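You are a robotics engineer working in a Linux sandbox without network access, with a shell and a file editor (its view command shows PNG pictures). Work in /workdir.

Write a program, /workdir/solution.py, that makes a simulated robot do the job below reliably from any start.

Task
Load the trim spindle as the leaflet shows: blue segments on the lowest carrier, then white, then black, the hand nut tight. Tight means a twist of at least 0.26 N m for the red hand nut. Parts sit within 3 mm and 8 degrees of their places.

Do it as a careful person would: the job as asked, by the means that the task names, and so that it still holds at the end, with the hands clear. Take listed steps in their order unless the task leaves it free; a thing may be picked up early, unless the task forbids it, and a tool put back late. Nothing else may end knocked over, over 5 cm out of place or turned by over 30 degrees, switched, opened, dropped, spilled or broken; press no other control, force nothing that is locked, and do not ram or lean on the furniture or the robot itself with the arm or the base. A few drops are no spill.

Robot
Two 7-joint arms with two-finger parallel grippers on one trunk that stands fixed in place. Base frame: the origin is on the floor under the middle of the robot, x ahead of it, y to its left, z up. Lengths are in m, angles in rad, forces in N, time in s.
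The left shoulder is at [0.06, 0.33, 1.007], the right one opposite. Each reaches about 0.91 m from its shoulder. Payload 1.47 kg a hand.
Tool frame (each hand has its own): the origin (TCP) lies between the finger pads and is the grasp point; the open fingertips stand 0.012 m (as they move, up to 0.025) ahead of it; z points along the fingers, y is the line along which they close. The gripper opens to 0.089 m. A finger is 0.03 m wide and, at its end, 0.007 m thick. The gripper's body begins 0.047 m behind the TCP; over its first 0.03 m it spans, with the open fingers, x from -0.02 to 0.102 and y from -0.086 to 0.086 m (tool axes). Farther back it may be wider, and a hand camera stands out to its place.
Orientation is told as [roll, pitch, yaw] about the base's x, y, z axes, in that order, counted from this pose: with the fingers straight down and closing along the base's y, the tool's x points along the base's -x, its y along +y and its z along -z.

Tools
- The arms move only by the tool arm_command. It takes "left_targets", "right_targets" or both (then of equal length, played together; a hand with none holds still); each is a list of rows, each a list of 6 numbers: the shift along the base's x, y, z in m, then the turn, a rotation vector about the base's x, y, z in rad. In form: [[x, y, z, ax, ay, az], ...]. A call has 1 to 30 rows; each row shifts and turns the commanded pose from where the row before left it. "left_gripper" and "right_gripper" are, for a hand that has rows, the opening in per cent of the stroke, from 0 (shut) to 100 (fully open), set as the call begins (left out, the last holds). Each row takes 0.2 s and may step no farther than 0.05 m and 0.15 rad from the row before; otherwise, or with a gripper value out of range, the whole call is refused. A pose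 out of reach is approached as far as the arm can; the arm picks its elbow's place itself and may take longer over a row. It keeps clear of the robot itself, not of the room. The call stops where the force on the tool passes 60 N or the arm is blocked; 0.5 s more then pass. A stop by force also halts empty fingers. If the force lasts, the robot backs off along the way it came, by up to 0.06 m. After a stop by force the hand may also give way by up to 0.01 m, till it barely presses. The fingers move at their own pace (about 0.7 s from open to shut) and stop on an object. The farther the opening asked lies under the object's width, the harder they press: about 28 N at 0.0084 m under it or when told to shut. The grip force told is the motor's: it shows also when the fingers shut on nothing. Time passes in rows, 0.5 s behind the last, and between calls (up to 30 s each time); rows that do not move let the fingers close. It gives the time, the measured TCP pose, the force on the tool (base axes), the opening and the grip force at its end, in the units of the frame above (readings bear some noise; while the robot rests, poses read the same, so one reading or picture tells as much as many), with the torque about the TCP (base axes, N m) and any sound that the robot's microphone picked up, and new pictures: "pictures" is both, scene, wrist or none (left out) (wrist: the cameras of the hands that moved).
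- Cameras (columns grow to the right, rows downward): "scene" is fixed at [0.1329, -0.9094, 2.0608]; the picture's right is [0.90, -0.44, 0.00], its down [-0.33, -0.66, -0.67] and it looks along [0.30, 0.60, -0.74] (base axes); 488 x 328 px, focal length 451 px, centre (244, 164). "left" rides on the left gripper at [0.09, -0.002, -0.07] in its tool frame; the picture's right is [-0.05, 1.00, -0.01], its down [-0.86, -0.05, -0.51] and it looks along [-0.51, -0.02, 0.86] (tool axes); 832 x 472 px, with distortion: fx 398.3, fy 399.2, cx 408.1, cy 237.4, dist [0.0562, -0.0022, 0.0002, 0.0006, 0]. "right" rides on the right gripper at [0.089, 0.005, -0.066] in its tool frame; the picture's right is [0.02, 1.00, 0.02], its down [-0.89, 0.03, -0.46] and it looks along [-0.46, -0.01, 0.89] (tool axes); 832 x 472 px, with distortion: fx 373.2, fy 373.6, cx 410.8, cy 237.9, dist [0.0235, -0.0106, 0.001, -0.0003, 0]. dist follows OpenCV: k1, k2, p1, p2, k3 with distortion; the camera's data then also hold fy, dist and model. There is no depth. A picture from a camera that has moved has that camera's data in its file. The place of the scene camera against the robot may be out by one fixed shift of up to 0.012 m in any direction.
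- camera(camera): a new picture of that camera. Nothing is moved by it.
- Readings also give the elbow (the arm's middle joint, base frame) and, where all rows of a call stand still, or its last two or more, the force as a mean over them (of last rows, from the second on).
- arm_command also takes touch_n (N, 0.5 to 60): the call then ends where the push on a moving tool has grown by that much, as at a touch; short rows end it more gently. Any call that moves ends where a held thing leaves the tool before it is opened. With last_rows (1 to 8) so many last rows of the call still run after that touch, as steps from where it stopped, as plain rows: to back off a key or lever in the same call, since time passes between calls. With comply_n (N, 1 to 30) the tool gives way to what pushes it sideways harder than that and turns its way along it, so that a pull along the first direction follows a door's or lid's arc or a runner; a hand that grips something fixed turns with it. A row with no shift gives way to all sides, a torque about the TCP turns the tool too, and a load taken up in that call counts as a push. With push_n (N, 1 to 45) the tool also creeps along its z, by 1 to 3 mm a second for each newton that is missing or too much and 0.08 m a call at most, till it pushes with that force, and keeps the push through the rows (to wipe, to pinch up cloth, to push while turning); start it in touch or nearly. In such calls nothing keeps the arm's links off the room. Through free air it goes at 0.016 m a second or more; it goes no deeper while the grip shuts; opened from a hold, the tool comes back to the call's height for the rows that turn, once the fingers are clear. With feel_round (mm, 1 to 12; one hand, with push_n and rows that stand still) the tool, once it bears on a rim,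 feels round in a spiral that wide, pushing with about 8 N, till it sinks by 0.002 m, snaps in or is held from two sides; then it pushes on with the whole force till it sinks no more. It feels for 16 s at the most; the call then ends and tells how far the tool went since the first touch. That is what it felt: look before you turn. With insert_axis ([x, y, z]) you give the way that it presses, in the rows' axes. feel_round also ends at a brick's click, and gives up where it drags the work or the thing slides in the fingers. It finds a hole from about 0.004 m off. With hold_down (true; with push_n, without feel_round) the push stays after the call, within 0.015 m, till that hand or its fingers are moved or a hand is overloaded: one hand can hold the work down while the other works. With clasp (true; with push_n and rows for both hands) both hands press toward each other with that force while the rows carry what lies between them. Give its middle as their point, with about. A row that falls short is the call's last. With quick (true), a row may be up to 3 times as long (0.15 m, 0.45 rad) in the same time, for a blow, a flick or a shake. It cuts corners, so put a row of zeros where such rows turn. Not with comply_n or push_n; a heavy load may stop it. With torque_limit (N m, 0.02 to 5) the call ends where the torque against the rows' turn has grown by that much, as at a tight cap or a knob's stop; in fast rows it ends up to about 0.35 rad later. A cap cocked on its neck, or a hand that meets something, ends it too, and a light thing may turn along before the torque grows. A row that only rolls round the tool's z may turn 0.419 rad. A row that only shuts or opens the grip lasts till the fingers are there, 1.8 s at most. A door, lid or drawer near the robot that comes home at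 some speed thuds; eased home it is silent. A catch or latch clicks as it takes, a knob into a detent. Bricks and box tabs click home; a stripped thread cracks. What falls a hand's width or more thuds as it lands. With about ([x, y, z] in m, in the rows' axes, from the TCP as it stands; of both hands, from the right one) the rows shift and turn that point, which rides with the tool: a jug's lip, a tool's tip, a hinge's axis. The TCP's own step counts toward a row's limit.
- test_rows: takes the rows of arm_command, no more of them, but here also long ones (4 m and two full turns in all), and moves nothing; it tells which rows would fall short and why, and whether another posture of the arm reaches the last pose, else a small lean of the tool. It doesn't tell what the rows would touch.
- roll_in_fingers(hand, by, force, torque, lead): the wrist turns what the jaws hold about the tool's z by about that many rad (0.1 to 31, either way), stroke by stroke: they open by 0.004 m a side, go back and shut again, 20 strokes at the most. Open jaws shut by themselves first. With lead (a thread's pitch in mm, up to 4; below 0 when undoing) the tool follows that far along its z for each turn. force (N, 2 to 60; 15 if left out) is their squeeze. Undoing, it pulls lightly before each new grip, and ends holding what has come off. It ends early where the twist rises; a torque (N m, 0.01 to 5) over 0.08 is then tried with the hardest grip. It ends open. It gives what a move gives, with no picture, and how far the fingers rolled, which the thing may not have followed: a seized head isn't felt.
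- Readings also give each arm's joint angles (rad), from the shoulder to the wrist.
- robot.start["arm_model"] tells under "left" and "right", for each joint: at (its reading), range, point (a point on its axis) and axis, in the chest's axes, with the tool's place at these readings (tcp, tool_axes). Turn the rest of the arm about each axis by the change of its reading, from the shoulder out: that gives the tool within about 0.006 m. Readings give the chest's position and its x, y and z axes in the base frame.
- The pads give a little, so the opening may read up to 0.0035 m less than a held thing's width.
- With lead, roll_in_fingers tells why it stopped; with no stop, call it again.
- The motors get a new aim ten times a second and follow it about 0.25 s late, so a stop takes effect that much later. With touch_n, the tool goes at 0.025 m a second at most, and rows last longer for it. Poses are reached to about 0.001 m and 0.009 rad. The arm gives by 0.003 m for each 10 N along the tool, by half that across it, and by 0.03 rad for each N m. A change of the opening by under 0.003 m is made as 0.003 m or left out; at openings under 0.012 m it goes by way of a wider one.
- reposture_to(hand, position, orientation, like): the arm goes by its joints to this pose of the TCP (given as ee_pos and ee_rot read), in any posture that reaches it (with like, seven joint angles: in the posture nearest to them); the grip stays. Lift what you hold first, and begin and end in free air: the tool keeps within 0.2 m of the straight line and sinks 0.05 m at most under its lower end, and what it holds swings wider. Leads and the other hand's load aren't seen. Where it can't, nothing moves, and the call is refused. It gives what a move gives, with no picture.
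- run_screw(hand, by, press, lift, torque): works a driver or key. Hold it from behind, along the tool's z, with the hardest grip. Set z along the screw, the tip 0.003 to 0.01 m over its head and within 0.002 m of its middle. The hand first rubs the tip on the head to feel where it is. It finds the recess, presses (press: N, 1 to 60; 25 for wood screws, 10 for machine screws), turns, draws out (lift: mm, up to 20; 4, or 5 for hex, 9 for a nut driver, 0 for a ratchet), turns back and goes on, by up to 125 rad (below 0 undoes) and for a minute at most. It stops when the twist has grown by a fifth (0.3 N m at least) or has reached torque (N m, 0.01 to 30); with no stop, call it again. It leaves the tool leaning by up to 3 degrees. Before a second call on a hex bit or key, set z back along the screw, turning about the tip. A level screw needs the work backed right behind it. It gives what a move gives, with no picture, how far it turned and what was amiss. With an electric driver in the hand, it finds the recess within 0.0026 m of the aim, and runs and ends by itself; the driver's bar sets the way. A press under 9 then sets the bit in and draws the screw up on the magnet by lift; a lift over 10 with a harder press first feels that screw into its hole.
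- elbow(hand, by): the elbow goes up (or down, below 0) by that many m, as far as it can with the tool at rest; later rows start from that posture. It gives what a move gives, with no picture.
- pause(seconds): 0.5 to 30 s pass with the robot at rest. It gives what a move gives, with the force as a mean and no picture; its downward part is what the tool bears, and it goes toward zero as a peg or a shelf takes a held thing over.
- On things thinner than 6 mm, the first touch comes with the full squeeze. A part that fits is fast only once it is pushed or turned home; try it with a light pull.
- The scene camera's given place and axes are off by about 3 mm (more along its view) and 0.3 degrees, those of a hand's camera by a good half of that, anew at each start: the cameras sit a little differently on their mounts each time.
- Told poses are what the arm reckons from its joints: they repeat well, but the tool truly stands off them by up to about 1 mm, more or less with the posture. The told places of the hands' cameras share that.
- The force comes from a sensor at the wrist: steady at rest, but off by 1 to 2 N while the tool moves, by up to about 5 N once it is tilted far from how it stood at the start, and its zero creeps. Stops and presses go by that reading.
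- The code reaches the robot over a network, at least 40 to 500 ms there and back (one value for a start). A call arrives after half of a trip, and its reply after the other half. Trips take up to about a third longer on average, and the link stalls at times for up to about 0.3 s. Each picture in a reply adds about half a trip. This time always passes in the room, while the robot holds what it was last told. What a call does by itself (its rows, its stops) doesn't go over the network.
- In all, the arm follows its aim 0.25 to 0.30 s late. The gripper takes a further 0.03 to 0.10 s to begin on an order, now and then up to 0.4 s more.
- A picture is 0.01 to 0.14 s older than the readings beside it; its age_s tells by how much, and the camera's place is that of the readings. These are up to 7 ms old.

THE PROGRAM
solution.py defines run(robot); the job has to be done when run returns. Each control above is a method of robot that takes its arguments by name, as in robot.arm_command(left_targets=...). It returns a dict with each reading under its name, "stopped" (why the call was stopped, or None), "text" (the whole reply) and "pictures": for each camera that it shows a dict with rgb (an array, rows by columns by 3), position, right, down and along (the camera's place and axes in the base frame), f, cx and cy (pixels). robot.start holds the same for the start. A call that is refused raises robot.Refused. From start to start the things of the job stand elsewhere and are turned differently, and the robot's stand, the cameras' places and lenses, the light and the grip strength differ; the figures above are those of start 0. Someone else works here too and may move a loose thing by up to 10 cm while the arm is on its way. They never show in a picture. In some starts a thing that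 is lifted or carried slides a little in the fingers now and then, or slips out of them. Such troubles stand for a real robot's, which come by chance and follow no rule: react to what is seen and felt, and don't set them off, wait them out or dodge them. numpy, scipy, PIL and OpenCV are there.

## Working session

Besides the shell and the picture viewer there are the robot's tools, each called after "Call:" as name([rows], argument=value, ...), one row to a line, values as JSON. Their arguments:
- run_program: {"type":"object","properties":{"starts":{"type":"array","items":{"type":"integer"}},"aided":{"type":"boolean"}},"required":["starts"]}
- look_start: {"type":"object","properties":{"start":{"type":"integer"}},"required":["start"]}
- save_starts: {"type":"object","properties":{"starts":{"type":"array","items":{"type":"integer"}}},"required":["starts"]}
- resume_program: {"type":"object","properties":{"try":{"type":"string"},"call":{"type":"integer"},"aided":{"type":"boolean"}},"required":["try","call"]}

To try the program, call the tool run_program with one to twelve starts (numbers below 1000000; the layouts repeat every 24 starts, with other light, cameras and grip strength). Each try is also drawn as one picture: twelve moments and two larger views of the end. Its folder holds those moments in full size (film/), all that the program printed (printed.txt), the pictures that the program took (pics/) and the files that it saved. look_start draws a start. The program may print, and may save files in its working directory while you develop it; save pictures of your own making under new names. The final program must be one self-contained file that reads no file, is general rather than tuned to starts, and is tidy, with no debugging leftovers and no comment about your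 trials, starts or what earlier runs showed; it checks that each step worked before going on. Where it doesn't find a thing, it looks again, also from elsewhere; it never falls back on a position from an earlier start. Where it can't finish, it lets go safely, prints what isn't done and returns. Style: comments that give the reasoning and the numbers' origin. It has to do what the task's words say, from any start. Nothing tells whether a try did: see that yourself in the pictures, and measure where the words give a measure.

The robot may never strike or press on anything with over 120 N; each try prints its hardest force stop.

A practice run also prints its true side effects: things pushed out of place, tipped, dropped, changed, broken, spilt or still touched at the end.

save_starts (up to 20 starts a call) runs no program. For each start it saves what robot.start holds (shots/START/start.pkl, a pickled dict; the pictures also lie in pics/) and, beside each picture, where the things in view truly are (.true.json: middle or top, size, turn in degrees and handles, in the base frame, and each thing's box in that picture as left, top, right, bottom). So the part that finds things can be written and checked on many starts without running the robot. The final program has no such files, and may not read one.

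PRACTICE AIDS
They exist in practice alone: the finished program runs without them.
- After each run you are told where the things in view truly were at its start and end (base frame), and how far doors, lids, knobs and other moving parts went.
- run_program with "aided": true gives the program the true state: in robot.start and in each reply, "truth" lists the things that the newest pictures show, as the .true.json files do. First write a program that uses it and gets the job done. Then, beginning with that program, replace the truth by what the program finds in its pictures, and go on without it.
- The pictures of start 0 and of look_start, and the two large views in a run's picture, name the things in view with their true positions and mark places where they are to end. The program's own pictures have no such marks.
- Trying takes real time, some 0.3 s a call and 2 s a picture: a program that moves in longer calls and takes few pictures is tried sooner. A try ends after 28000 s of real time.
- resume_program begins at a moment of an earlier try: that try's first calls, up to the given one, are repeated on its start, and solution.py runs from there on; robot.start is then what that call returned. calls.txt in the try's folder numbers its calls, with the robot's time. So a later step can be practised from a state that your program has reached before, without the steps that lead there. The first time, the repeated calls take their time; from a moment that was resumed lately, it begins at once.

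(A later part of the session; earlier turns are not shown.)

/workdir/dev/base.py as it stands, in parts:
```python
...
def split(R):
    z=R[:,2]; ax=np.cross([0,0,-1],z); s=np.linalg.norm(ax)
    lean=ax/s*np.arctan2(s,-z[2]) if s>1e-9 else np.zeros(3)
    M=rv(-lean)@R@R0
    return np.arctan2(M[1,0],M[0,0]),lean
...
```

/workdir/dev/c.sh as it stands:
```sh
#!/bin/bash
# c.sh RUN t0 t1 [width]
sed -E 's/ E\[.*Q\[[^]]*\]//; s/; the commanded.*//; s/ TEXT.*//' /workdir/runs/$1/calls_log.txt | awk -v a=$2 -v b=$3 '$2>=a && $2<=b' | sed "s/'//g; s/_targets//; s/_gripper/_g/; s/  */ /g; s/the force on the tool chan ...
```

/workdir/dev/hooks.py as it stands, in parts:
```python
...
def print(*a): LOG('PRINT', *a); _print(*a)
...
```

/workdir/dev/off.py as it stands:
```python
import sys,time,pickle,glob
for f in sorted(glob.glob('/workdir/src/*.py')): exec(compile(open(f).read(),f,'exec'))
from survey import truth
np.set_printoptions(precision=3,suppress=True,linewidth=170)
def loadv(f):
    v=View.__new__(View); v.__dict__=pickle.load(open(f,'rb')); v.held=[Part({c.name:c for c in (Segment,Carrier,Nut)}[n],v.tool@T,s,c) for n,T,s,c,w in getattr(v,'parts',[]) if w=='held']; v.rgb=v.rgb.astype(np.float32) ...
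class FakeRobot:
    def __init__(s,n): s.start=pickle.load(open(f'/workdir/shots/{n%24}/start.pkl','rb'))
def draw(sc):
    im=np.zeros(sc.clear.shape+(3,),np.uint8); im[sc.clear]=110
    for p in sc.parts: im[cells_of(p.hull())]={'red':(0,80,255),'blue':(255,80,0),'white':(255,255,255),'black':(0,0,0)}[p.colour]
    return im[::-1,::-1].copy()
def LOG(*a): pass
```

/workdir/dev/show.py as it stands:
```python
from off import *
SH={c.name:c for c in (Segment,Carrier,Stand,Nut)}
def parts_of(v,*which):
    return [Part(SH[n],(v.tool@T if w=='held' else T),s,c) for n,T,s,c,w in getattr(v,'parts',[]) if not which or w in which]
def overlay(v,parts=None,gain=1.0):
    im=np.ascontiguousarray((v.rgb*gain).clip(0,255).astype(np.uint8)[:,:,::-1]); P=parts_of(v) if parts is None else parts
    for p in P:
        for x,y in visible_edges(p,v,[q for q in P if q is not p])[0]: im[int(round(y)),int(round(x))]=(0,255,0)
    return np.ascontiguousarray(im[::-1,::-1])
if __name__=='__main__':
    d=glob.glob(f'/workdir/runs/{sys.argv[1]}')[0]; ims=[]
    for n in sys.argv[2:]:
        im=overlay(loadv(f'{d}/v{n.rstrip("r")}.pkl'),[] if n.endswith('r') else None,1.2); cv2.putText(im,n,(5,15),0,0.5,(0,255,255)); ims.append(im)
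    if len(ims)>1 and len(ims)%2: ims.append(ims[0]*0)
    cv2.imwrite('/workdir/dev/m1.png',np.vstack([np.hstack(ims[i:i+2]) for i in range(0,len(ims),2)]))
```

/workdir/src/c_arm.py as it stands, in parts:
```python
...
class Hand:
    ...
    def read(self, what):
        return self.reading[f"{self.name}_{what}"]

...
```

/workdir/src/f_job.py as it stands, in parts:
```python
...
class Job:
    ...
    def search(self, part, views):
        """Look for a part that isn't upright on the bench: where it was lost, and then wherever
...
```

```bash
cd /workdir/dev; sh c.sh 034_start56 163 231 210; sh c.sh 034_start56 418 436 210; sh c.sh 034_start56 483 522 210;  sh c.sh 034_start56 548 580 210; OMP_NUM_THREADS=1 python show.py 034_start56 19 37 41 46
```

```text
63 168.7 arm {left_g: 100.0, left: 26x[116.9, -279.3, 0.5, 27.4, -14.1, -135.9]} -> [699.3 122.4 915.5] [ 0.2 -19.9 12.9] F[-0.4, -0.2, 0.5] T[0.03, -0.03, 0.01] w0.0888 g0.0 
65 172.1 arm {left_g: 30.14738076028561, left: 5x[26.6, 7.8, 0.1, -0.1, -0.1, 3.4]} -> [726.2 130.2 915.5] [ -0.1 -20.2 16.3] F[-0.3, -0.2, 0.4] T[0.02, -0.02, 0.0] w0.0269 g0.1 
66 176.2 arm {touch_n: 6, left: 17x[-0.3, -0.0, -80.9, 0.0, 0.2, 0.1]} -> [726.3 130.1 833.8] [ -0.1 -20.1 16.3] F[-0.3, -0.1, 0.3] T[0.02, -0.03, 0.0] w0.0269 g0.1 
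67 177.3 arm {left_g: 0.0, left: 1x[0.0, 0.0, 0.0, 0.0, 0.0, 0.0]} -> [726.3 130.1 833.8] [ -0.1 -20.1 16.1] F[-0.6, -0.2, 0.5] T[0.03, 0.01, -0.1] w0.0129 g27.9 
68 179.0 arm {left: 1x[0.0, 0.0, 1.0, 0.0, 0.0, 0.0]} -> [726.3 130.1 833.8] [ -0.1 -20.1 16.1] F[0.6, -1.0, -2.3] T[0.08, -0.07, -0.03] w0.0129 g28.1 
69 180.0 arm {left: 1x[0.0, 0.0, 1.0, 0.0, 0.0, 0.0]} -> [726.3 130.1 833.8] [ -0.1 -20.1 16.1] F[-0.1, -1.1, -4.8] T[0.07, -0.13, -0.12] w0.0129 g27.6 
70 181.0 arm {left: 1x[0.0, 0.0, 1.0, 0.0, 0.0, 0.0]} -> [726.3 130.1 833.8] [ 0. -20.1 16. ] F[-0.5, -1.1, -7.5] T[0.01, -0.07, -0.13] w0.0129 g28.2 
71 182.0 arm {left: 1x[0.0, 0.0, 1.0, 0.0, 0.0, 0.0]} -> [726.3 130.1 833.8] [ 0. -20. 16.] F[-0.1, -1.5, -10.2] T[0.05, -0.07, -0.12] w0.0129 g27.7 
72 185.7 arm {touch_n: 14, left: 23x[-112.2, 7.0, 0.0, 0.0, -0.0, 9.3]} -> [674.7 136.7 849.2] [ -2.7 -21.8 23.5] F[4.6, -1.0, -10.0] T[-0.11, 0.02, 0.01] w0.0129 g28.1 row 15: touch
73 186.6 arm {left: 1x[0.0, 0.0, -4.0, 0.0, 0.0, 0.0]} -> [676.3 137.3 848.6] [ -2.6 -22.2 23.5] F[6.1, -0.5, -8.0] T[-0.02, -0.05, -0.01] w0.0129 g28.3 
74 189.1 arm {left_g: 30.14738076028561, left: 1x[0.0, 0.0, 0.0, 0.0, 0.0, 0.0]} -> [676.4 137.2 846.7] [ -2.2 -21.9 23.4] F[-0.7, -0.1, 0.3] T[0.02, -0.08, 0.0] w0.0269 g0.1 
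75 190.3 arm {left: 2x[0.0, 0.0, 68.1, 0.0, -0.0, 0.0]} -> [672.3 135.8 914.7] [ -2.1 -21.8 23.3] F[-0.5, -0.2, 0.7] T[0.03, -0.04, -0.01] w0.0269 g0.0 
76 193.6 arm {left_g: 100.0, left: 9x[9.6, 0.5, 0.1, -6.6, 20.8, -0.0]} -> [681.5 136.1 914.2] [-0.3 -0.2 22.8] F[0.3, -0.1, 0.3] T[0.03, 0.04, 0.0] w0.0888 g0.1 
78 201.0 arm {left_g: 100.0, left: 24x[-124.3, 183.8, 110.9, -40.4, -29.4, 150.1]} -> [ 556.7 321. 1024.6] [ 0.5 30.3 -179.9] F[-0.7, -0.6, 0.7] T[0.08, -0.03, 0.04] w0.0888 g0.1 
80 209.9 arm {left_g: 100.0, left: 30x[147.1, -176.5, -109.8, 40.6, 29.6, -148.1]} -> [702.9 143.6 914.3] [-0.3 -0.4 24.7] F[0.3, 0.0, 0.2] T[0.01, 0.03, 0.0] w0.0888 g0.0 
82 213.5 arm {left_g: 30.14738076028561, left: 4x[1.5, 0.0, 0.4, 0.1, 0.5, -1.7]} -> [704.2 143.4 915.2] [ 0. 0.1 22.8] F[0.0, -0.1, 0.3] T[0.02, 0.0, -0.01] w0.0269 g0.1 
83 217.6 arm {touch_n: 6, left: 17x[0.2, 0.2, -81.4, 0.0, -0.1, 0.2]} -> [704.8 143.4 832.8] [ 0. 0.1 22.8] F[0.4, 0.4, 0.2] T[-0.06, 0.05, 0.0] w0.0269 g0.0 
84 219.0 arm {left_g: 0.0, left: 1x[0.0, 0.0, 0.0, 0.0, 0.0, 0.0]} -> [704.7 143.4 832.7] [ 0. 0.1 22.8] F[-0.2, 0.5, 0.4] T[-0.11, 0.08, -0.01] w0.0129 g27.8 
85 220.7 arm {left: 1x[0.0, 0.0, 1.0, 0.0, 0.0, 0.0]} -> [704.7 143.4 832.7] [ 0. 0.1 22.8] F[2.7, -1.0, -4.0] T[-0.01, -0.09, -0.01] w0.0129 g27.7 
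86 221.6 arm {left: 1x[0.0, 0.0, 1.0, 0.0, 0.0, 0.0]} -> [704.7 143.4 832.8] [ 0. 0.1 22.8] F[2.1, -0.6, -7.3] T[-0.06, -0.02, 0.01] w0.0129 g28.1 
87 222.6 arm {left: 1x[0.0, 0.0, 1.0, 0.0, 0.0, 0.0]} -> [704.7 143.4 832.8] [ 0. 0.2 22.8] F[1.7, -0.9, -10.1] T[0.01, -0.02, 0.0] w0.0129 g28.2 
88 225.5 arm {touch_n: 14, left: 18x[-88.7, -5.4, 0.0, 0.1, -0.2, 1.9]} -> [671.4 143.5 843.9] [-2. -1.9 24.7] F[4.6, 0.4, -11.9] T[-0.02, 0.07, -0.02] w0.0129 g27.7 row 11: touch
89 226.5 arm {left: 1x[0.0, 0.0, -3.0, 0.0, 0.0, 0.0]} -> [672.9 143.9 842.8] [-2.1 -2.2 24.8] F[5.2, 0.6, -10.2] T[0.0, -0.05, -0.02] w0.0129 g27.7 
90 229.0 arm {left_g: 30.14738076028561, left: 1x[0.0, 0.0, 0.0, 0.0, 0.0, 0.0]} -> [673. 143.4 841.7] [-1.9 -2. 24.9] F[0.1, 0.0, 0.2] T[0.0, 0.01, -0.01] w0.0269 g0.0 
91 230.3 arm {left: 2x[0.0, 0.0, 73.1, 0.0, -0.0, -0.0]} -> [669.8 141.7 916.3] [-1.8 -2. 24.4] F[0.9, 0.2, 1.0] T[-0.03, 0.12, 0.0] w0.0269 g0.0 
175 421.4 arm {touch_n: 6, left: 17x[-0.1, -0.2, -80.6, -0.1, -0.2, -0.1]} -> [649.6 152.3 834.4] [-0.2 -0.2 25.9] F[-0.1, 0.3, 0.4] T[-0.03, -0.02, 0.01] w0.0269 g0.1 
176 422.8 arm {left_g: 0.0, left: 1x[0.0, 0.0, 0.0, 0.0, 0.0, 0.0]} -> [649.6 152.2 834.6] [-0.2 -0.2 26.2] F[0.0, -0.2, 0.4] T[-0.01, -0.04, 0.15] w0.0129 g27.8 
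177 424.5 arm {left: 1x[0.0, 0.0, 1.0, 0.0, 0.0, 0.0]} -> [649.6 152.2 834.6] [-0.2 -0.2 26.2] F[1.4, -0.8, -2.3] T[0.03, -0.01, 0.18] w0.0129 g27.5 
178 425.4 arm {left: 1x[0.0, 0.0, 1.0, 0.0, 0.0, 0.0]} -> [649.6 152.2 834.6] [-0.2 -0.2 26.2] F[1.2, -0.9, -5.0] T[-0.03, -0.08, 0.18] w0.0129 g27.8 
179 426.4 arm {left: 1x[0.0, 0.0, 1.0, 0.0, 0.0, 0.0]} -> [649.6 152.2 834.6] [-0.2 -0.2 26.2] F[1.1, -0.8, -8.1] T[-0.05, -0.1, 0.18] w0.0129 g27.8 
180 427.4 arm {left: 1x[0.0, 0.0, 1.0, 0.0, 0.0, 0.0]} -> [649.5 152.1 834.6] [-0.2 -0.1 26.2] F[1.4, -1.0, -10.9] T[-0.02, -0.02, 0.14] w0.0129 g27.8 
181 429.7 arm {touch_n: 14, left: 8x[-33.5, -14.1, 0.0, 0.1, 0.2, 1.6]} -> [625.5 143.1 846.8] [-0.8 -1.5 28.1] F[10.1, 5.7, -2.0] T[0.18, -0.3, -0.02] w0.0129 g27.3 
182 430.6 arm {left: 1x[0.0, 0.0, -4.0, 0.0, 0.0, 0.0]} -> [626.8 143.9 845.9] [-0.8 -1.5 28.2] F[10.8, 6.8, 3.0] T[0.12, -0.08, -0.04] w0.0129 g28.3 
183 433.2 arm {left_g: 30.14738076028561, left: 1x[0.0, 0.0, 0.0, 0.0, 0.0, 0.0]} -> [626.5 143.5 845.4] [-0.3 0. 27.8] F[-0.3, 0.2, -0.3] T[-0.03, -0.05, 0.0] w0.0269 g0.1 
184 434.5 arm {left: 2x[0.0, 0.0, 69.4, 0.0, -0.0, 0.0]} -> [615.6 137.2 904.8] [-0.1 0.1 27.7] F[-0.2, 0.1, 0.4] T[-0.01, -0.05, 0.0] w0.0269 g0.0 
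185 435.4 arm {left: 1x[10.9, 6.3, 10.0, -0.1, -0.2, 0.1]} -> [626.7 143.8 913.6] [-0.1 0.1 27.7] F[-0.2, 0.1, 0.1] T[-0.02, -0.04, 0.0] w0.0269 g0.0 
194 515.5 arm {left_g: 100.0, left: 10x[-42.6, 147.0, -0.5, 0.0, -0.0, 26.2]} -> [591.4 279.3 915.1] [ 0.2 0. 99.6] F[0.0, 0.4, -0.2] T[-0.06, -0.01, 0.0] w0.0888 g0.0 
196 519.5 arm {left_g: 51.71980325206538, left: 8x[-0.2, -0.1, -101.6, 0.0, -0.2, -0.4]} -> [591.1 278.8 813.4] [ 0.1 0.1 99.1] F[-0.5, 0.1, 0.1] T[-0.02, -0.1, 0.0] w0.046 g0.1 
197 521.6 arm {touch_n: 6, left: 7x[0.1, 0.4, -33.2, 0.1, -0.1, 0.1]} -> [592.1 280.1 790. ] [ 0.2 0.1 99. ] F[-0.3, 0.2, 1.0] T[-0.02, 0.0, 0.0] w0.046 g0.1 row 7: touch
207 555.3 arm {left_g: 100.0, left: 30x[79.6, -99.0, -0.3, 0.3, -0.4, -212.0]} -> [620.4 172.4 915.2] [ 0.1 0.2 75.5] F[-0.1, -0.2, 0.1] T[0.02, -0.03, 0.0] w0.0888 g0.0 
208 557.9 arm {left_g: 100.0, left: 9x[17.7, -22.0, -0.1, 0.0, -0.0, -47.1]} -> [638. 150.3 915.1] [ 0. 0.1 28.4] F[0.0, 0.1, 0.1] T[-0.01, -0.02, 0.0] w0.0888 g0.0 
210 561.9 arm {left_g: 30.14738076028561, left: 4x[1.9, 0.5, -0.4, 0.1, -0.1, -2.2]} -> [639.4 151.1 915.1] [ 0.3 -0.3 26.5] F[-0.1, 0.1, 0.0] T[-0.01, -0.03, 0.0] w0.0269 g0.1 
211 566.1 arm {touch_n: 6, left: 17x[0.5, -0.3, -81.3, -0.4, 0.1, -0.3]} -> [639.8 151.3 833.4] [-0.1 0.1 26. ] F[-0.3, 0.2, 0.0] T[-0.02, -0.06, 0.01] w0.0269 g0.0 
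212 567.3 arm {left_g: 0.0, left: 1x[0.0, 0.0, 0.0, 0.0, 0.0, 0.0]} -> [639.9 150.9 833.7] [-0.2 0.1 26.5] F[0.1, -1.2, -0.1] T[-0.04, -0.08, 0.27] w0.0131 g28.0 
213 569.1 arm {left: 1x[0.0, 0.0, 1.0, 0.0, 0.0, 0.0]} -> [639.9 150.9 833.7] [-0.2 0. 26.5] F[3.0, -3.4, -2.9] T[0.0, -0.14, 0.35] w0.0131 g28.0 
214 570.0 arm {left: 1x[0.0, 0.0, 1.0, 0.0, 0.0, 0.0]} -> [639.8 150.9 833.7] [-0.2 0.1 26.5] F[3.8, -3.6, -4.3] T[-0.03, -0.1, 0.31] w0.0131 g27.8 
215 570.9 arm {left: 1x[0.0, 0.0, 1.0, 0.0, 0.0, 0.0]} -> [639.7 150.9 833.7] [-0.1 0.2 26.5] F[2.4, -2.9, -5.3] T[-0.02, -0.12, 0.32] w0.0131 g27.8 
216 571.9 arm {left: 1x[0.0, 0.0, 1.0, 0.0, 0.0, 0.0]} -> [639.3 151. 833.9] [-0.1 0.2 26.5] F[2.0, -2.8, -5.9] T[-0.09, -0.09, 0.3] w0.0129 g27.3 
217 572.8 arm {left: 1x[0.0, 0.0, 1.0, 0.0, 0.0, 0.0]} -> [639.4 150.9 833.8] [-0.1 0.2 26.3] F[2.9, -3.4, -5.1] T[-0.04, -0.17, 0.27] w0.0129 g27.8 
218 573.8 arm {left: 1x[0.0, 0.0, 1.0, 0.0, 0.0, 0.0]} -> [638.8 150.5 833.8] [-0.1 0.3 26. ] F[3.5, -3.4, -7.8] T[-0.1, -0.15, 0.05] w0.0129 g28.3 
219 574.7 arm {left: 1x[0.0, 0.0, 1.0, 0.0, 0.0, 0.0]} -> [638.7 150.4 833.8] [ 0. 0.3 26. ] F[2.7, -2.9, -8.8] T[-0.06, -0.16, 0.03] w0.0129 g28.2 
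220 576.3 arm {touch_n: 14, left: 4x[-14.7, 11.6, 0.0, 0.1, -0.3, 2.5]} -> [624.4 162.7 835.3] [-0.2 0. 28.2] F[5.0, -3.5, -9.0] T[-0.1, -0.18, -0.02] w0.0129 g27.7 
221 577.2 arm {left: 1x[0.0, 0.0, -7.0, 0.0, 0.0, 0.0]} -> [625.6 162.1 833.9] [-0.4 -0.1 28.1] F[1.8, -2.9, 0.0] T[-0.05, -0.08, -0.01] w0.0129 g27.6 
222 579.1 arm {left_g: 30.14738076028561, left: 1x[0.0, 0.0, 0.0, 0.0, 0.0, 0.0]} -> [625. 163.3 833.1] [-0.3 -0.1 28.6] F[-0.3, 0.2, 0.1] T[-0.03, -0.06, 0.0] w0.0265 g0.0 
```

View /workdir/dev/m1.png

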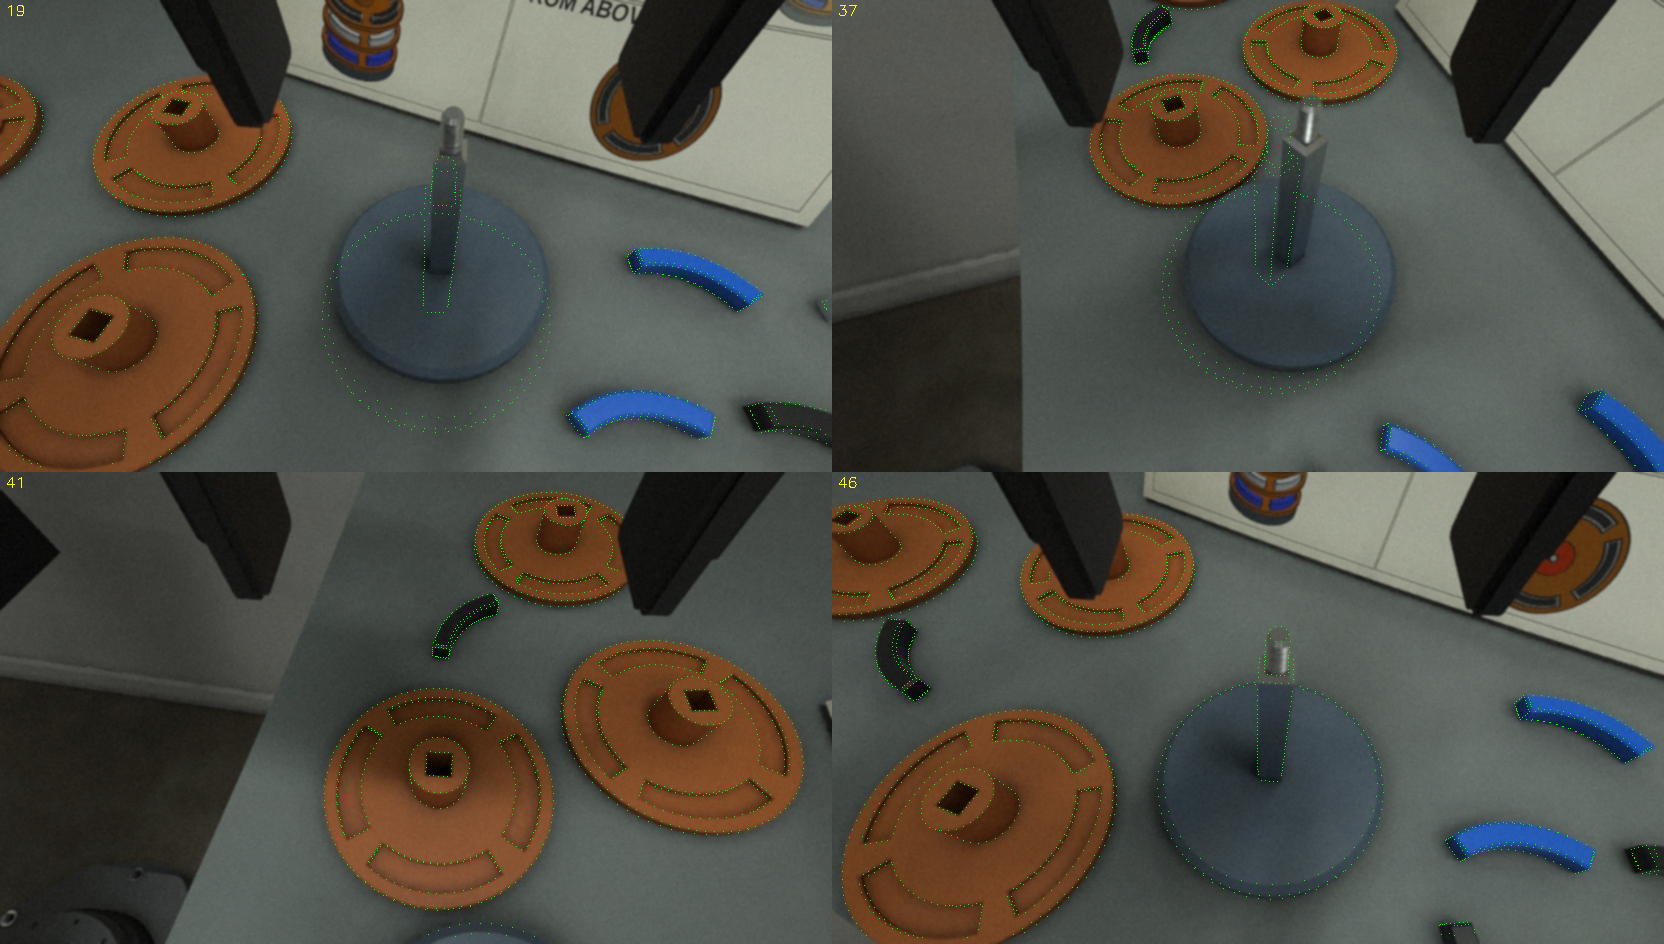

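```bash
cd /workdir/dev; cat > t24.py <<'E'
import glob,re,numpy as np,sys
for f in sorted(glob.glob('/workdir/runs/'+(sys.argv[1] if len(sys.argv)>1 else '0[23]')+'*/calls_log.txt')):
    L=open(f).read().splitlines()
    for i,l in enumerate(L):
        if "'touch_n': 14" in l:
            g=lambda l:[np.array(re.split(r'[ ,]+',x.strip()),float) for x in re.search(r'-> \[(.*?)\] \[(.*?)\] F\[(.*?)\] T\[(.*?)\]',l).groups()]
            p0,r0,F0,_=g(L[i-1]); p,r,F,T=g(l); d=np.array(re.search(r'x\[(.*?)\]',l)[1].split(','),float)
            ang=abs((np.degrees(np.arctan2(d[1],d[0]))-r0[2]+90)%180-90)
            print(f.split('/')[3][:12].ljust(12),f'd{np.hypot(*d[:2]):4.0f} turn{d[5]:4.0f} lean{r0[1]:4.0f} offx{ang:3.0f} rise{p[2]-p0[2]:5.1f} Fh{np.hypot(*F[:2]):5.1f} Fz{F0[2]:6.1f}>{F[2]:6.1f}','STOP' if 'stopped' in l else '')
E
python t24.py 03; python t24.py 029
```

```text
030_start25  d  58 turn  26 lean  -0 offx 58 rise  0.7 Fh  2.1 Fz -10.3>  -9.3 
030_start33  d  52 turn   1 lean   0 offx 52 rise  0.3 Fh  1.4 Fz -10.3>  -9.9 
030_start34  d 126 turn -26 lean -20 offx 74 rise  1.9 Fh  2.3 Fz  -7.4> -14.5 STOP
030_start35  d  81 turn  25 lean  -0 offx 22 rise  0.2 Fh  0.4 Fz  -9.4> -10.5 
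030_start36  d  31 turn  26 lean   0 offx 39 rise  0.0 Fh  0.4 Fz -10.4> -11.9 
030_start39  d  67 turn  22 lean   0 offx 61 rise  0.4 Fh  1.1 Fz  -8.7>  -9.9 
031_start40  d  86 turn  26 lean  -0 offx 87 rise  0.5 Fh  0.6 Fz -11.2> -11.8 
031_start41  d  29 turn  25 lean  -0 offx 80 rise -0.3 Fh  1.0 Fz -11.6> -11.9 
031_start42  d 110 turn  25 lean   0 offx 72 rise  4.5 Fh  0.8 Fz  -9.4> -14.0 
031_start43  d  46 turn  25 lean   0 offx 86 rise -0.2 Fh  0.3 Fz  -9.1> -10.9 
031_start44  d 140 turn  24 lean  20 offx 13 rise -0.1 Fh  1.5 Fz  -9.3> -10.2 
031_start47  d  28 turn  24 lean  -0 offx 75 rise -0.2 Fh  0.4 Fz  -7.8>  -9.0 
032_start31  d   8 turn  13 lean  -0 offx 62 rise  0.4 Fh  0.0 Fz  -8.9>  -9.4 
032_start37  d 120 turn  25 lean -20 offx  4 rise  0.9 Fh  0.7 Fz -11.0> -10.9 
032_start41  d  28 turn  26 lean   0 offx 78 rise  0.1 Fh  0.5 Fz -10.6> -11.9 
032_start45  d  46 turn  13 lean   0 offx 28 rise  1.0 Fh  1.0 Fz -10.3> -11.7 
032_start46  d  83 turn  26 lean  -0 offx 81 rise  0.6 Fh  0.3 Fz  -8.5>  -8.6 
032_start48  d  35 turn -25 lean   0 offx 76 rise  5.3 Fh  0.4 Fz -10.2> -12.3 
032_start48  d   1 turn  -0 lean  -0 offx 12 rise -4.7 Fh  2.2 Fz -12.3>  -9.5 
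032_start49  d  52 turn  24 lean   0 offx 62 rise  0.2 Fh  0.4 Fz  -9.5> -11.8 
032_start50  d  70 turn  -1 lean   0 offx 56 rise  7.9 Fh  4.6 Fz -10.5> -12.4 
032_start50  d   2 turn  -1 lean  -0 offx 51 rise -2.0 Fh  8.1 Fz -12.4>  -5.1 
033_start31  d   8 turn  12 lean  -0 offx 69 rise  0.2 Fh  0.6 Fz  -9.5>  -9.7 
033_start37  d 119 turn  26 lean -20 offx  4 rise  0.6 Fh  0.2 Fz  -9.6>  -9.5 
033_start41  d  28 turn  26 lean   0 offx 77 rise  0.0 Fh  1.2 Fz -10.9> -11.9 
033_start50  d  70 turn  -0 lean   0 offx 56 rise 11.9 Fh  8.8 Fz -10.9>  -8.9 
033_start50  d  17 turn   0 lean   0 offx 27 rise  7.0 Fh  9.4 Fz -10.7>  -8.4 
033_start50  d  12 turn -13 lean   0 offx 29 rise  0.0 Fh  4.7 Fz  -8.6>  -8.2 
033_start51  d 149 turn  25 lean  20 offx 17 rise  0.9 Fh  0.3 Fz  -9.0> -10.9 
033_start51  d  57 turn  29 lean   0 offx  3 rise  0.1 Fh  0.3 Fz -10.5> -13.4 
033_start52  d  73 turn -12 lean  -0 offx 25 rise -0.7 Fh  5.8 Fz  -9.2>   0.1 STOP
033_start52  d   6 turn -13 lean   0 offx 42 rise  0.1 Fh  0.6 Fz -11.1> -11.2 
033_start53  d 103 turn -12 lean   0 offx 40 rise  0.2 Fh  0.2 Fz  -9.9> -11.2 
033_start54  d  89 turn -28 lean  -0 offx 59 rise  0.8 Fh  0.6 Fz -11.8> -13.7 
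034_start53  d 102 turn -13 lean  -0 offx 39 rise -0.3 Fh  0.6 Fz  -8.8> -11.0 
034_start53  d  16 turn   0 lean   0 offx 50 rise  0.3 Fh  0.9 Fz -13.2> -13.0 
034_start56  d 112 turn   9 lean -20 offx 20 rise 15.4 Fh  4.7 Fz -10.2> -10.0 STOP
034_start56  d  89 turn   2 lean   0 offx 19 rise 11.1 Fh  4.6 Fz -10.1> -11.9 STOP
034_start56  d  73 turn  -0 lean   0 offx 18 rise 15.8 Fh  5.5 Fz -10.5> -11.5 STOP
034_start56  d  59 turn   0 lean  -0 offx 14 rise 11.3 Fh  8.2 Fz  -9.0>  -8.3 STOP
034_start56  d  54 turn  -2 lean  -0 offx 11 rise 12.2 Fh  4.7 Fz -10.8> -12.0 STOP
034_start56  d  38 turn   0 lean  -0 offx  6 rise  9.9 Fh  5.7 Fz -10.1> -11.1 STOP
034_start56  d  36 turn   2 lean  -0 offx  3 rise 12.2 Fh 11.6 Fz -10.9>  -2.0 
034_start56  d  19 turn   2 lean   0 offx 64 rise  1.5 Fh  6.1 Fz  -8.8>  -9.0 
034_start57  d  53 turn   1 lean   0 offx 51 rise  2.3 Fh  4.5 Fz  -9.2> -11.6 
034_start58  d 127 turn -26 lean -20 offx 74 rise  4.0 Fh  4.6 Fz  -9.9> -10.2 
034_start59  d  89 turn  25 lean  -0 offx 38 rise  0.1 Fh  0.7 Fz  -9.2> -10.6 
034_start60  d  28 turn  25 lean   0 offx 26 rise  0.2 Fh  0.9 Fz -11.3> -13.1 
034_start63  d  65 turn  28 lean  -0 offx 73 rise  1.2 Fh  3.0 Fz -10.0>  -9.8 
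029_start24  d  42 turn -25 lean  -0 offx 64 rise  0.4 Fh  0.9 Fz  -9.5> -10.5 
029_start25  d  55 turn  26 lean  -0 offx 67 rise  0.8 Fh  2.6 Fz  -8.0> -10.9 
029_start26  d  71 turn   1 lean   0 offx 62 rise  1.6 Fh  3.1 Fz -11.3> -11.8 
029_start27  d 147 turn -26 lean  20 offx 42 rise  0.9 Fh  0.9 Fz  -9.9> -10.0 
029_start28  d  65 turn -24 lean   0 offx 24 rise -0.1 Fh  2.7 Fz -10.6> -11.3 
029_start29  d  91 turn -14 lean   0 offx 37 rise  4.8 Fh  0.1 Fz -11.2> -14.2 
029_start30  d  89 turn -22 lean   0 offx 54 rise  3.3 Fh  0.1 Fz  -9.8> -16.1 
029_start32  d 112 turn  12 lean -20 offx 18 rise -0.1 Fh  1.0 Fz  -8.3> -11.0 
```

```bash
cd /workdir; cat src/c_arm.py
```

```text
# ---------------------------------------------------------------------------- the arms
# From the robot's arm model: shoulder to elbow, elbow to wrist, the angle between that
# line and the forearm's own axis, and the wrist's place behind and beside the TCP.
UPPER_ARM, FOREARM, FOREARM_KINK = 0.2976, 0.3511, 0.2227
WRIST_BEHIND, WRIST_BESIDE = 0.2468, 0.076
REACH = 0.644           # shoulder to wrist; the straight arm is 0.649
ROLL_RANGE = 2.85       # the last joint's 3.05, less 0.2 for where the arm puts its elbow
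HOME_JOINTS = [0, -0.7, 0, 2.4, 0, 1.4, 0]  # drawn in, the elbow up, every twist at mid range
STILL = [0.0] * 6


class Setback(Exception):
    """A step went wrong. Things are then looked at afresh, and the rest is planned anew."""


def rows_of(poses):
    return [[*(B - A)[:3, 3], *turn_of(B @ inv(A))] for A, B in zip(poses, poses[1:])]


class Hand:
    def __init__(self, robot, name):
        self.robot, self.name, self.reading = robot, name, robot.start
        self.shoulder = np.add(robot.start["chest position"],
                               robot.start["arm_model"][name]["point"][0])
        self.home = self.shoulder + (0.28, 0, 0.03)
        self.mount = np.eye(4)          # the camera's true pose, in its told one
        self.sag = 0.0                  # how much lower the tool is than the arm reckons
        self.held = None                # the part in the fingers, posed in the tool frame
        self.parked = False

    def read(self, what):
        return self.reading[f"{self.name}_{what}"]

    @property
    def T(self):
        turn = Rotation.from_euler("xyz", self.read("ee_rot")).as_rotvec()
        return raised(pose(self.read("ee_pos"), turn), -self.sag) @ DOWN

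    def posture(self, T):
        """For tool poses, with the elbow up: the wrist's place, the forearm's direction, and
        the last joint's roll, which is 0 with the camera turned away from the shoulder."""
        x, z = T[..., :3, 0], T[..., :3, 2]
        behind = T[..., :3, 3] - WRIST_BEHIND * z - self.shoulder
        forearm = unit(behind * (1, 1, 0))
        for _ in range(4):              # wrist and forearm depend on each other
            beside = unit(np.cross(z, np.cross(forearm, z)))
            wrist = behind - WRIST_BESIDE * beside
            span = np.linalg.norm(wrist, axis=-1, keepdims=True)
            cosine = (span ** 2 + FOREARM ** 2 - UPPER_ARM ** 2) / (2 * span * FOREARM)
            rise = np.arcsin(wrist[..., 2:] / span) - np.arccos(cosine.clip(-1, 1)) - FOREARM_KINK
            forearm = unit(wrist * (1, 1, 0)) * np.cos(rise) + np.sin(rise) * (0, 0, 1)
        roll = np.arctan2((np.cross(x, beside) * z).sum(-1), (x * beside).sum(-1))
        return wrist + self.shoulder, forearm, roll

    def reaches(self, T, spare):
        """Whether tool poses are in reach, with that many mm and a third as many degrees to
        spare. The wrist must keep off the other hand, and stay bent: a straight one flips
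        over at any sideways move."""
        wrist, forearm, roll = self.posture(T)
        return ((np.linalg.norm(wrist - self.shoulder, axis=-1) < REACH - spare * MM)
                & (np.linalg.norm(wrist[..., :2] - self.home[:2] * (1, -1), axis=-1) > 0.2)
                & ((forearm * T[..., :3, 2]).sum(-1) < np.cos((14 + spare / 3) * DEG))
                & (abs(roll) < ROLL_RANGE - spare / 3 * DEG))

    def forearm_points(self, T):
        """The underside of wrist and forearm, which come low when the tool leans."""
        wrist, forearm, _ = self.posture(T)
        along, across = np.mgrid[-0.25:0.06:0.012, -0.1:0.1:0.012].reshape(2, -1, 1)
        return wrist + along * forearm + across * unit(np.cross(forearm, (0, 0, 1))) - (0, 0, 0.06)

    def way(self, A, B, pace=0.04):
        """Poses on the straight way from A to B, a row apart. The tool turns that way round
        which keeps the last joint off its stops."""
        yaws = [yaw_of(T @ DOWN) for T in (A, B)]
        leans = [turn_of(T @ DOWN @ yawed(-yaw)) for T, yaw in zip((A, B), yaws)]
        roll = self.posture(B)[2] - self.posture(A)[2]
        turn = roll + wrap(yaws[1] - yaws[0] - roll)
        shift, lean = (B - A)[:3, 3], leans[1] - leans[0]
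        count = 1 + int(max(np.linalg.norm(shift) / pace,
                            (abs(turn) + np.linalg.norm(lean)) / 0.14))
        return [pose(A[:3, 3] + t * shift, leans[0] + t * lean) @ yawed(yaws[0] + t * turn) @ DOWN
                for t in np.linspace(0, 1, count + 1)[1:]]

    def passes(self, A, B):
        """Whether the arm can follow that way. A leaning tool that has to turn far may
        straighten the wrist on it."""
        return self.reaches(np.array(self.way(A, B)), -4).all()

    def command(self, rows, opening=None, **options):
        """Play rows. Returns why they stopped early, if they did."""
        if opening is not None:
            options[f"{self.name}_gripper"] = float(min(100 * opening / STROKE, 100))
        for first in range(0, len(rows), 30):
            options[f"{self.name}_targets"] = np.array(rows[first:first + 30], float).tolist()
            self.reading, self.parked = self.robot.arm_command(**options), False
            if self.reading["stopped"]:
                break
        if self.held and "left the tool" in (self.reading["stopped"] or ""):
            part, self.held = self.held, None
            raise Setback(f"the {part} slipped out of the fingers")
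        return self.reading["stopped"]

    def go(self, *corners, pace=0.04, rests=2, **options):
        """Go by straight lines through these poses. The arm lags by a row or two, so it rests
        that long at each corner. Returns whether a touch ended it."""
        for _ in range(2):              # rows count from the aim, which a push leaves astray
            poses = [self.T]
            for corner in corners:
                poses += poses[-1:] * rests + self.way(poses[-1], corner, pace)
            stopped = self.command(rows_of(poses[rests:]), **options)
            if stopped and "touch_n" not in options:
                raise Setback(f"the {self.name} arm {stopped}")
            corners, miss = corners[-1:], inv(corners[-1]) @ self.T
            if stopped or (np.linalg.norm(miss[:3, 3]) < 5 * MM
                           and np.linalg.norm(turn_of(miss)) < 3 * DEG):
                return bool(stopped)
            LOG("short", miss)
        raise Setback(f"the {self.name} arm fell short")

    def jaws(self, opening):
        self.command([STILL], opening)

    def roll(self, angle, **limit):
        """Screw the nut on or off between the fingers. Returns whether the limit was reached."""
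        self.reading = self.robot.roll_in_fingers(hand=self.name, by=angle,
                                                  lead=float(np.sign(angle) * Nut.pitch), **limit)
        return "rose to the torque" in (self.reading["stopped"] or "")

    def splayed(self):
        """Whether the elbow has crept out to the side, as it does when the arm works far off."""
        ahead = unit((self.T[:3, 3] - self.shoulder) * (1, 1, 0))
        return abs(np.cross(ahead, self.read("elbow") - self.shoulder)[2]) > 0.12

    def flipped(self):
        """Whether the wrist has bent over backward, or has a joint at its stop."""
        *_, twist, bend, roll = self.read("joint angles")
        return bend < 0 or max(abs(twist), abs(roll)) > 3.0

    def park(self):
        """Draw the arm in before its shoulder, out of the other's way. Going there by the
        joints also unwinds the wrist, and brings the elbow up, away from the wall beside the
        bench. On such a move the tool may sink by 5 cm, so it first rises by 8."""
        if not self.parked:
            if self.T[2, 3] < self.home[2] - 0.06:
                inward = unit((self.home - self.T[:3, 3])[:2])
                self.command([[0, 0, 0.03, 0, 0, 0], *2 * [[*inward * 0.02, 0.025, 0, 0, 0]]])
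            self.reading = self.robot.reposture_to(hand=self.name, position=self.home.tolist(),
                                                   orientation=[0, 0, np.pi], like=HOME_JOINTS)
            self.parked = True

    def look(self):
        picture = self.robot.camera(camera=self.name)["pictures"][self.name]
        camera = raised(pose(picture["position"]), -self.sag)
        camera[:3, :3] = np.transpose([picture[axis] for axis in ("right", "down", "along")])
        return View(picture, camera @ self.mount, self.T, self.read("width"), self.held)

    def looking_down(self, x, y, z):
        """The tool pose that puts the camera at this point, looking straight down. On its
        mount it is turned by 30 degrees toward the fingers."""
        return pose((x, y, z), (0, -30 * DEG, 0)) @ yawed(np.pi) @ DOWN @ pose((-0.09, 0, 0.07))
```

```bash
cd /workdir; sed -n 66,73p runs/034_start56/calls.txt | cut -c1-160; cat > solution.py <<'E'
import numpy as np
def run(robot):
    def show(r): print(np.round(np.array(r['left_ee_pos'])*1e3,1),np.round(np.array(r['left_ee_rot'])*57.3,1),r['left_force'],r['left_wrist_torque'],r['left_width'],(r['stopped'] or '')[:30])
    show(robot.start)
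    for k in range(4):
        rows=[[-0.0025,0,0,0,0,s*0.087] for s in (1,1,-1,-1,-1,-1,1,1)]
        show(robot.arm_command(left_targets=rows,touch_n=14))
    show(robot.arm_command(left_targets=[[0,0,-0.004,0,0,0]]))
    show(robot.arm_command(left_targets=[[0]*6],left_gripper=30))
    show(robot.arm_command(left_targets=[[0,0,0.04,0,0,0]]*2))
E
```

```text
66 176.2 s arm_command
67 177.3 s arm_command
68 179.0 s arm_command
69 180.0 s arm_command
70 181.0 s arm_command
71 182.0 s arm_command
72 185.7 s arm_command
73 186.6 s arm_command
```

Call:
resume_program(try="034_start56", call=71, aided=true)

```text
start 56: the program ran to its end; ended at 196 s after 7 calls; force stops 0; side effects: none; picture: runs/035_start56/film.png
truly, at the start (base frame, m): spindle stand middle [0.728, 0.13, 0.808], turned -74.0 degrees; trim carrier middle [0.592, 0.279, 0.758], turned -81.0 degrees; blue trim segment middle [0.705, -0.211, 0.748], turned 80.0 degrees; blue trim segment middle [0.538, 0.117, 0.748], turned -146.0 degrees; blue trim segment middle [0.677, 0.022, 0.748], turned -63.0 degrees; blue trim segment middle [0.77, 0.009, 0.748], turned -89.0 degrees; trim carrier middle [0.726, 0.35, 0.758], turned -75.0 degrees; white trim segment middle [0.601, -0.201, 0.748], turned -100.0 degrees; white trim segment middle [0.558, -0.082, 0.748], turned -100.0 degrees; white trim segment middle [0.653, -0.238, 0.748], turned -69.0 degrees; white trim segment middle [0.786, -0.09, 0.748], turned -91.0 degrees; trim carrier middle [0.642, 0.506, 0.758], turned -80.0 degrees; black trim segment middle [0.607, 0.01, 0.748], turned 68.0 degrees; black trim segment middle [0.708, -0.06, 0.748], turned -89.0 degrees; black trim segment middle [0.624, 0.134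, 0.748], turned 61.0 degrees; black trim segment middle [0.801, -0.187, 0.748], turned -126.0 degrees
truly, at the end (base frame, m): spindle stand middle [0.663, 0.136, 0.808], turned -73.0 degrees; trim carrier middle [0.592, 0.279, 0.758], turned -81.0 degrees; blue trim segment middle [0.705, -0.211, 0.748], turned 80.0 degrees; blue trim segment middle [0.552, 0.018, 0.748], turned -116.0 degrees; blue trim segment middle [0.677, 0.022, 0.748], turned -63.0 degrees; blue trim segment middle [0.77, 0.009, 0.748], turned -89.0 degrees; trim carrier middle [0.726, 0.35, 0.758], turned -75.0 degrees; white trim segment middle [0.601, -0.201, 0.748], turned -100.0 degrees; white trim segment middle [0.558, -0.082, 0.748], turned -100.0 degrees; white trim segment middle [0.653, -0.238, 0.748], turned -69.0 degrees; white trim segment middle [0.786, -0.09, 0.748], turned -91.0 degrees; trim carrier middle [0.642, 0.506, 0.758], turned -80.0 degrees; black trim segment middle [0.607, 0.01, 0.748], turned 68.0 degrees; black trim segment middle [0.708, -0.06, 0.748], turned -89.0 degrees; black trim segment middle [0.584, 0.402, 0.748], turned 61.0 degrees; black trim segment middle [0.801, -0.187, 0.748], turned -126.0 degrees
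[726.2 129.8 833.8] [  0. -20.  16.] [-0.1, -1.5, -10.2] [0.05, -0.07, -0.12] 0.0129 
[709.  136.2 835.3] [  0.  -20.4  16.8] [3.0, 3.8, -9.2] [0.08, -0.13, 0.04] 0.0129 
[689.5 135.9 836.3] [ -0.1 -20.2  16.9] [4.5, 2.7, -10.0] [0.09, -0.11, 0.06] 0.0129 
[670.8 133.9 838.4] [ -0.2 -20.4  16.7] [5.7, 1.6, -8.2] [0.03, -0.17, 0.02] 0.0129 
[652.8 134.  842. ] [ -0.4 -21.1  16.8] [7.6, 1.6, -5.9] [0.03, -0.22, 0.04] 0.0129 
[654.  134.  840.8] [ -0.5 -21.3  16.8] [8.9, 1.7, -2.7] [0.09, -0.16, 0.0] 0.0129 
[653.3 133.4 839.2] [ -0.2 -20.   16.4] [-0.6, -0.2, 0.7] [0.02, -0.04, -0.01] 0.0269 
[645.8 130.3 914.3] [ -0.2 -20.1  16.4] [-0.7, -0.2, 0.5] [0.03, -0.06, 0.0] 0.0269
```

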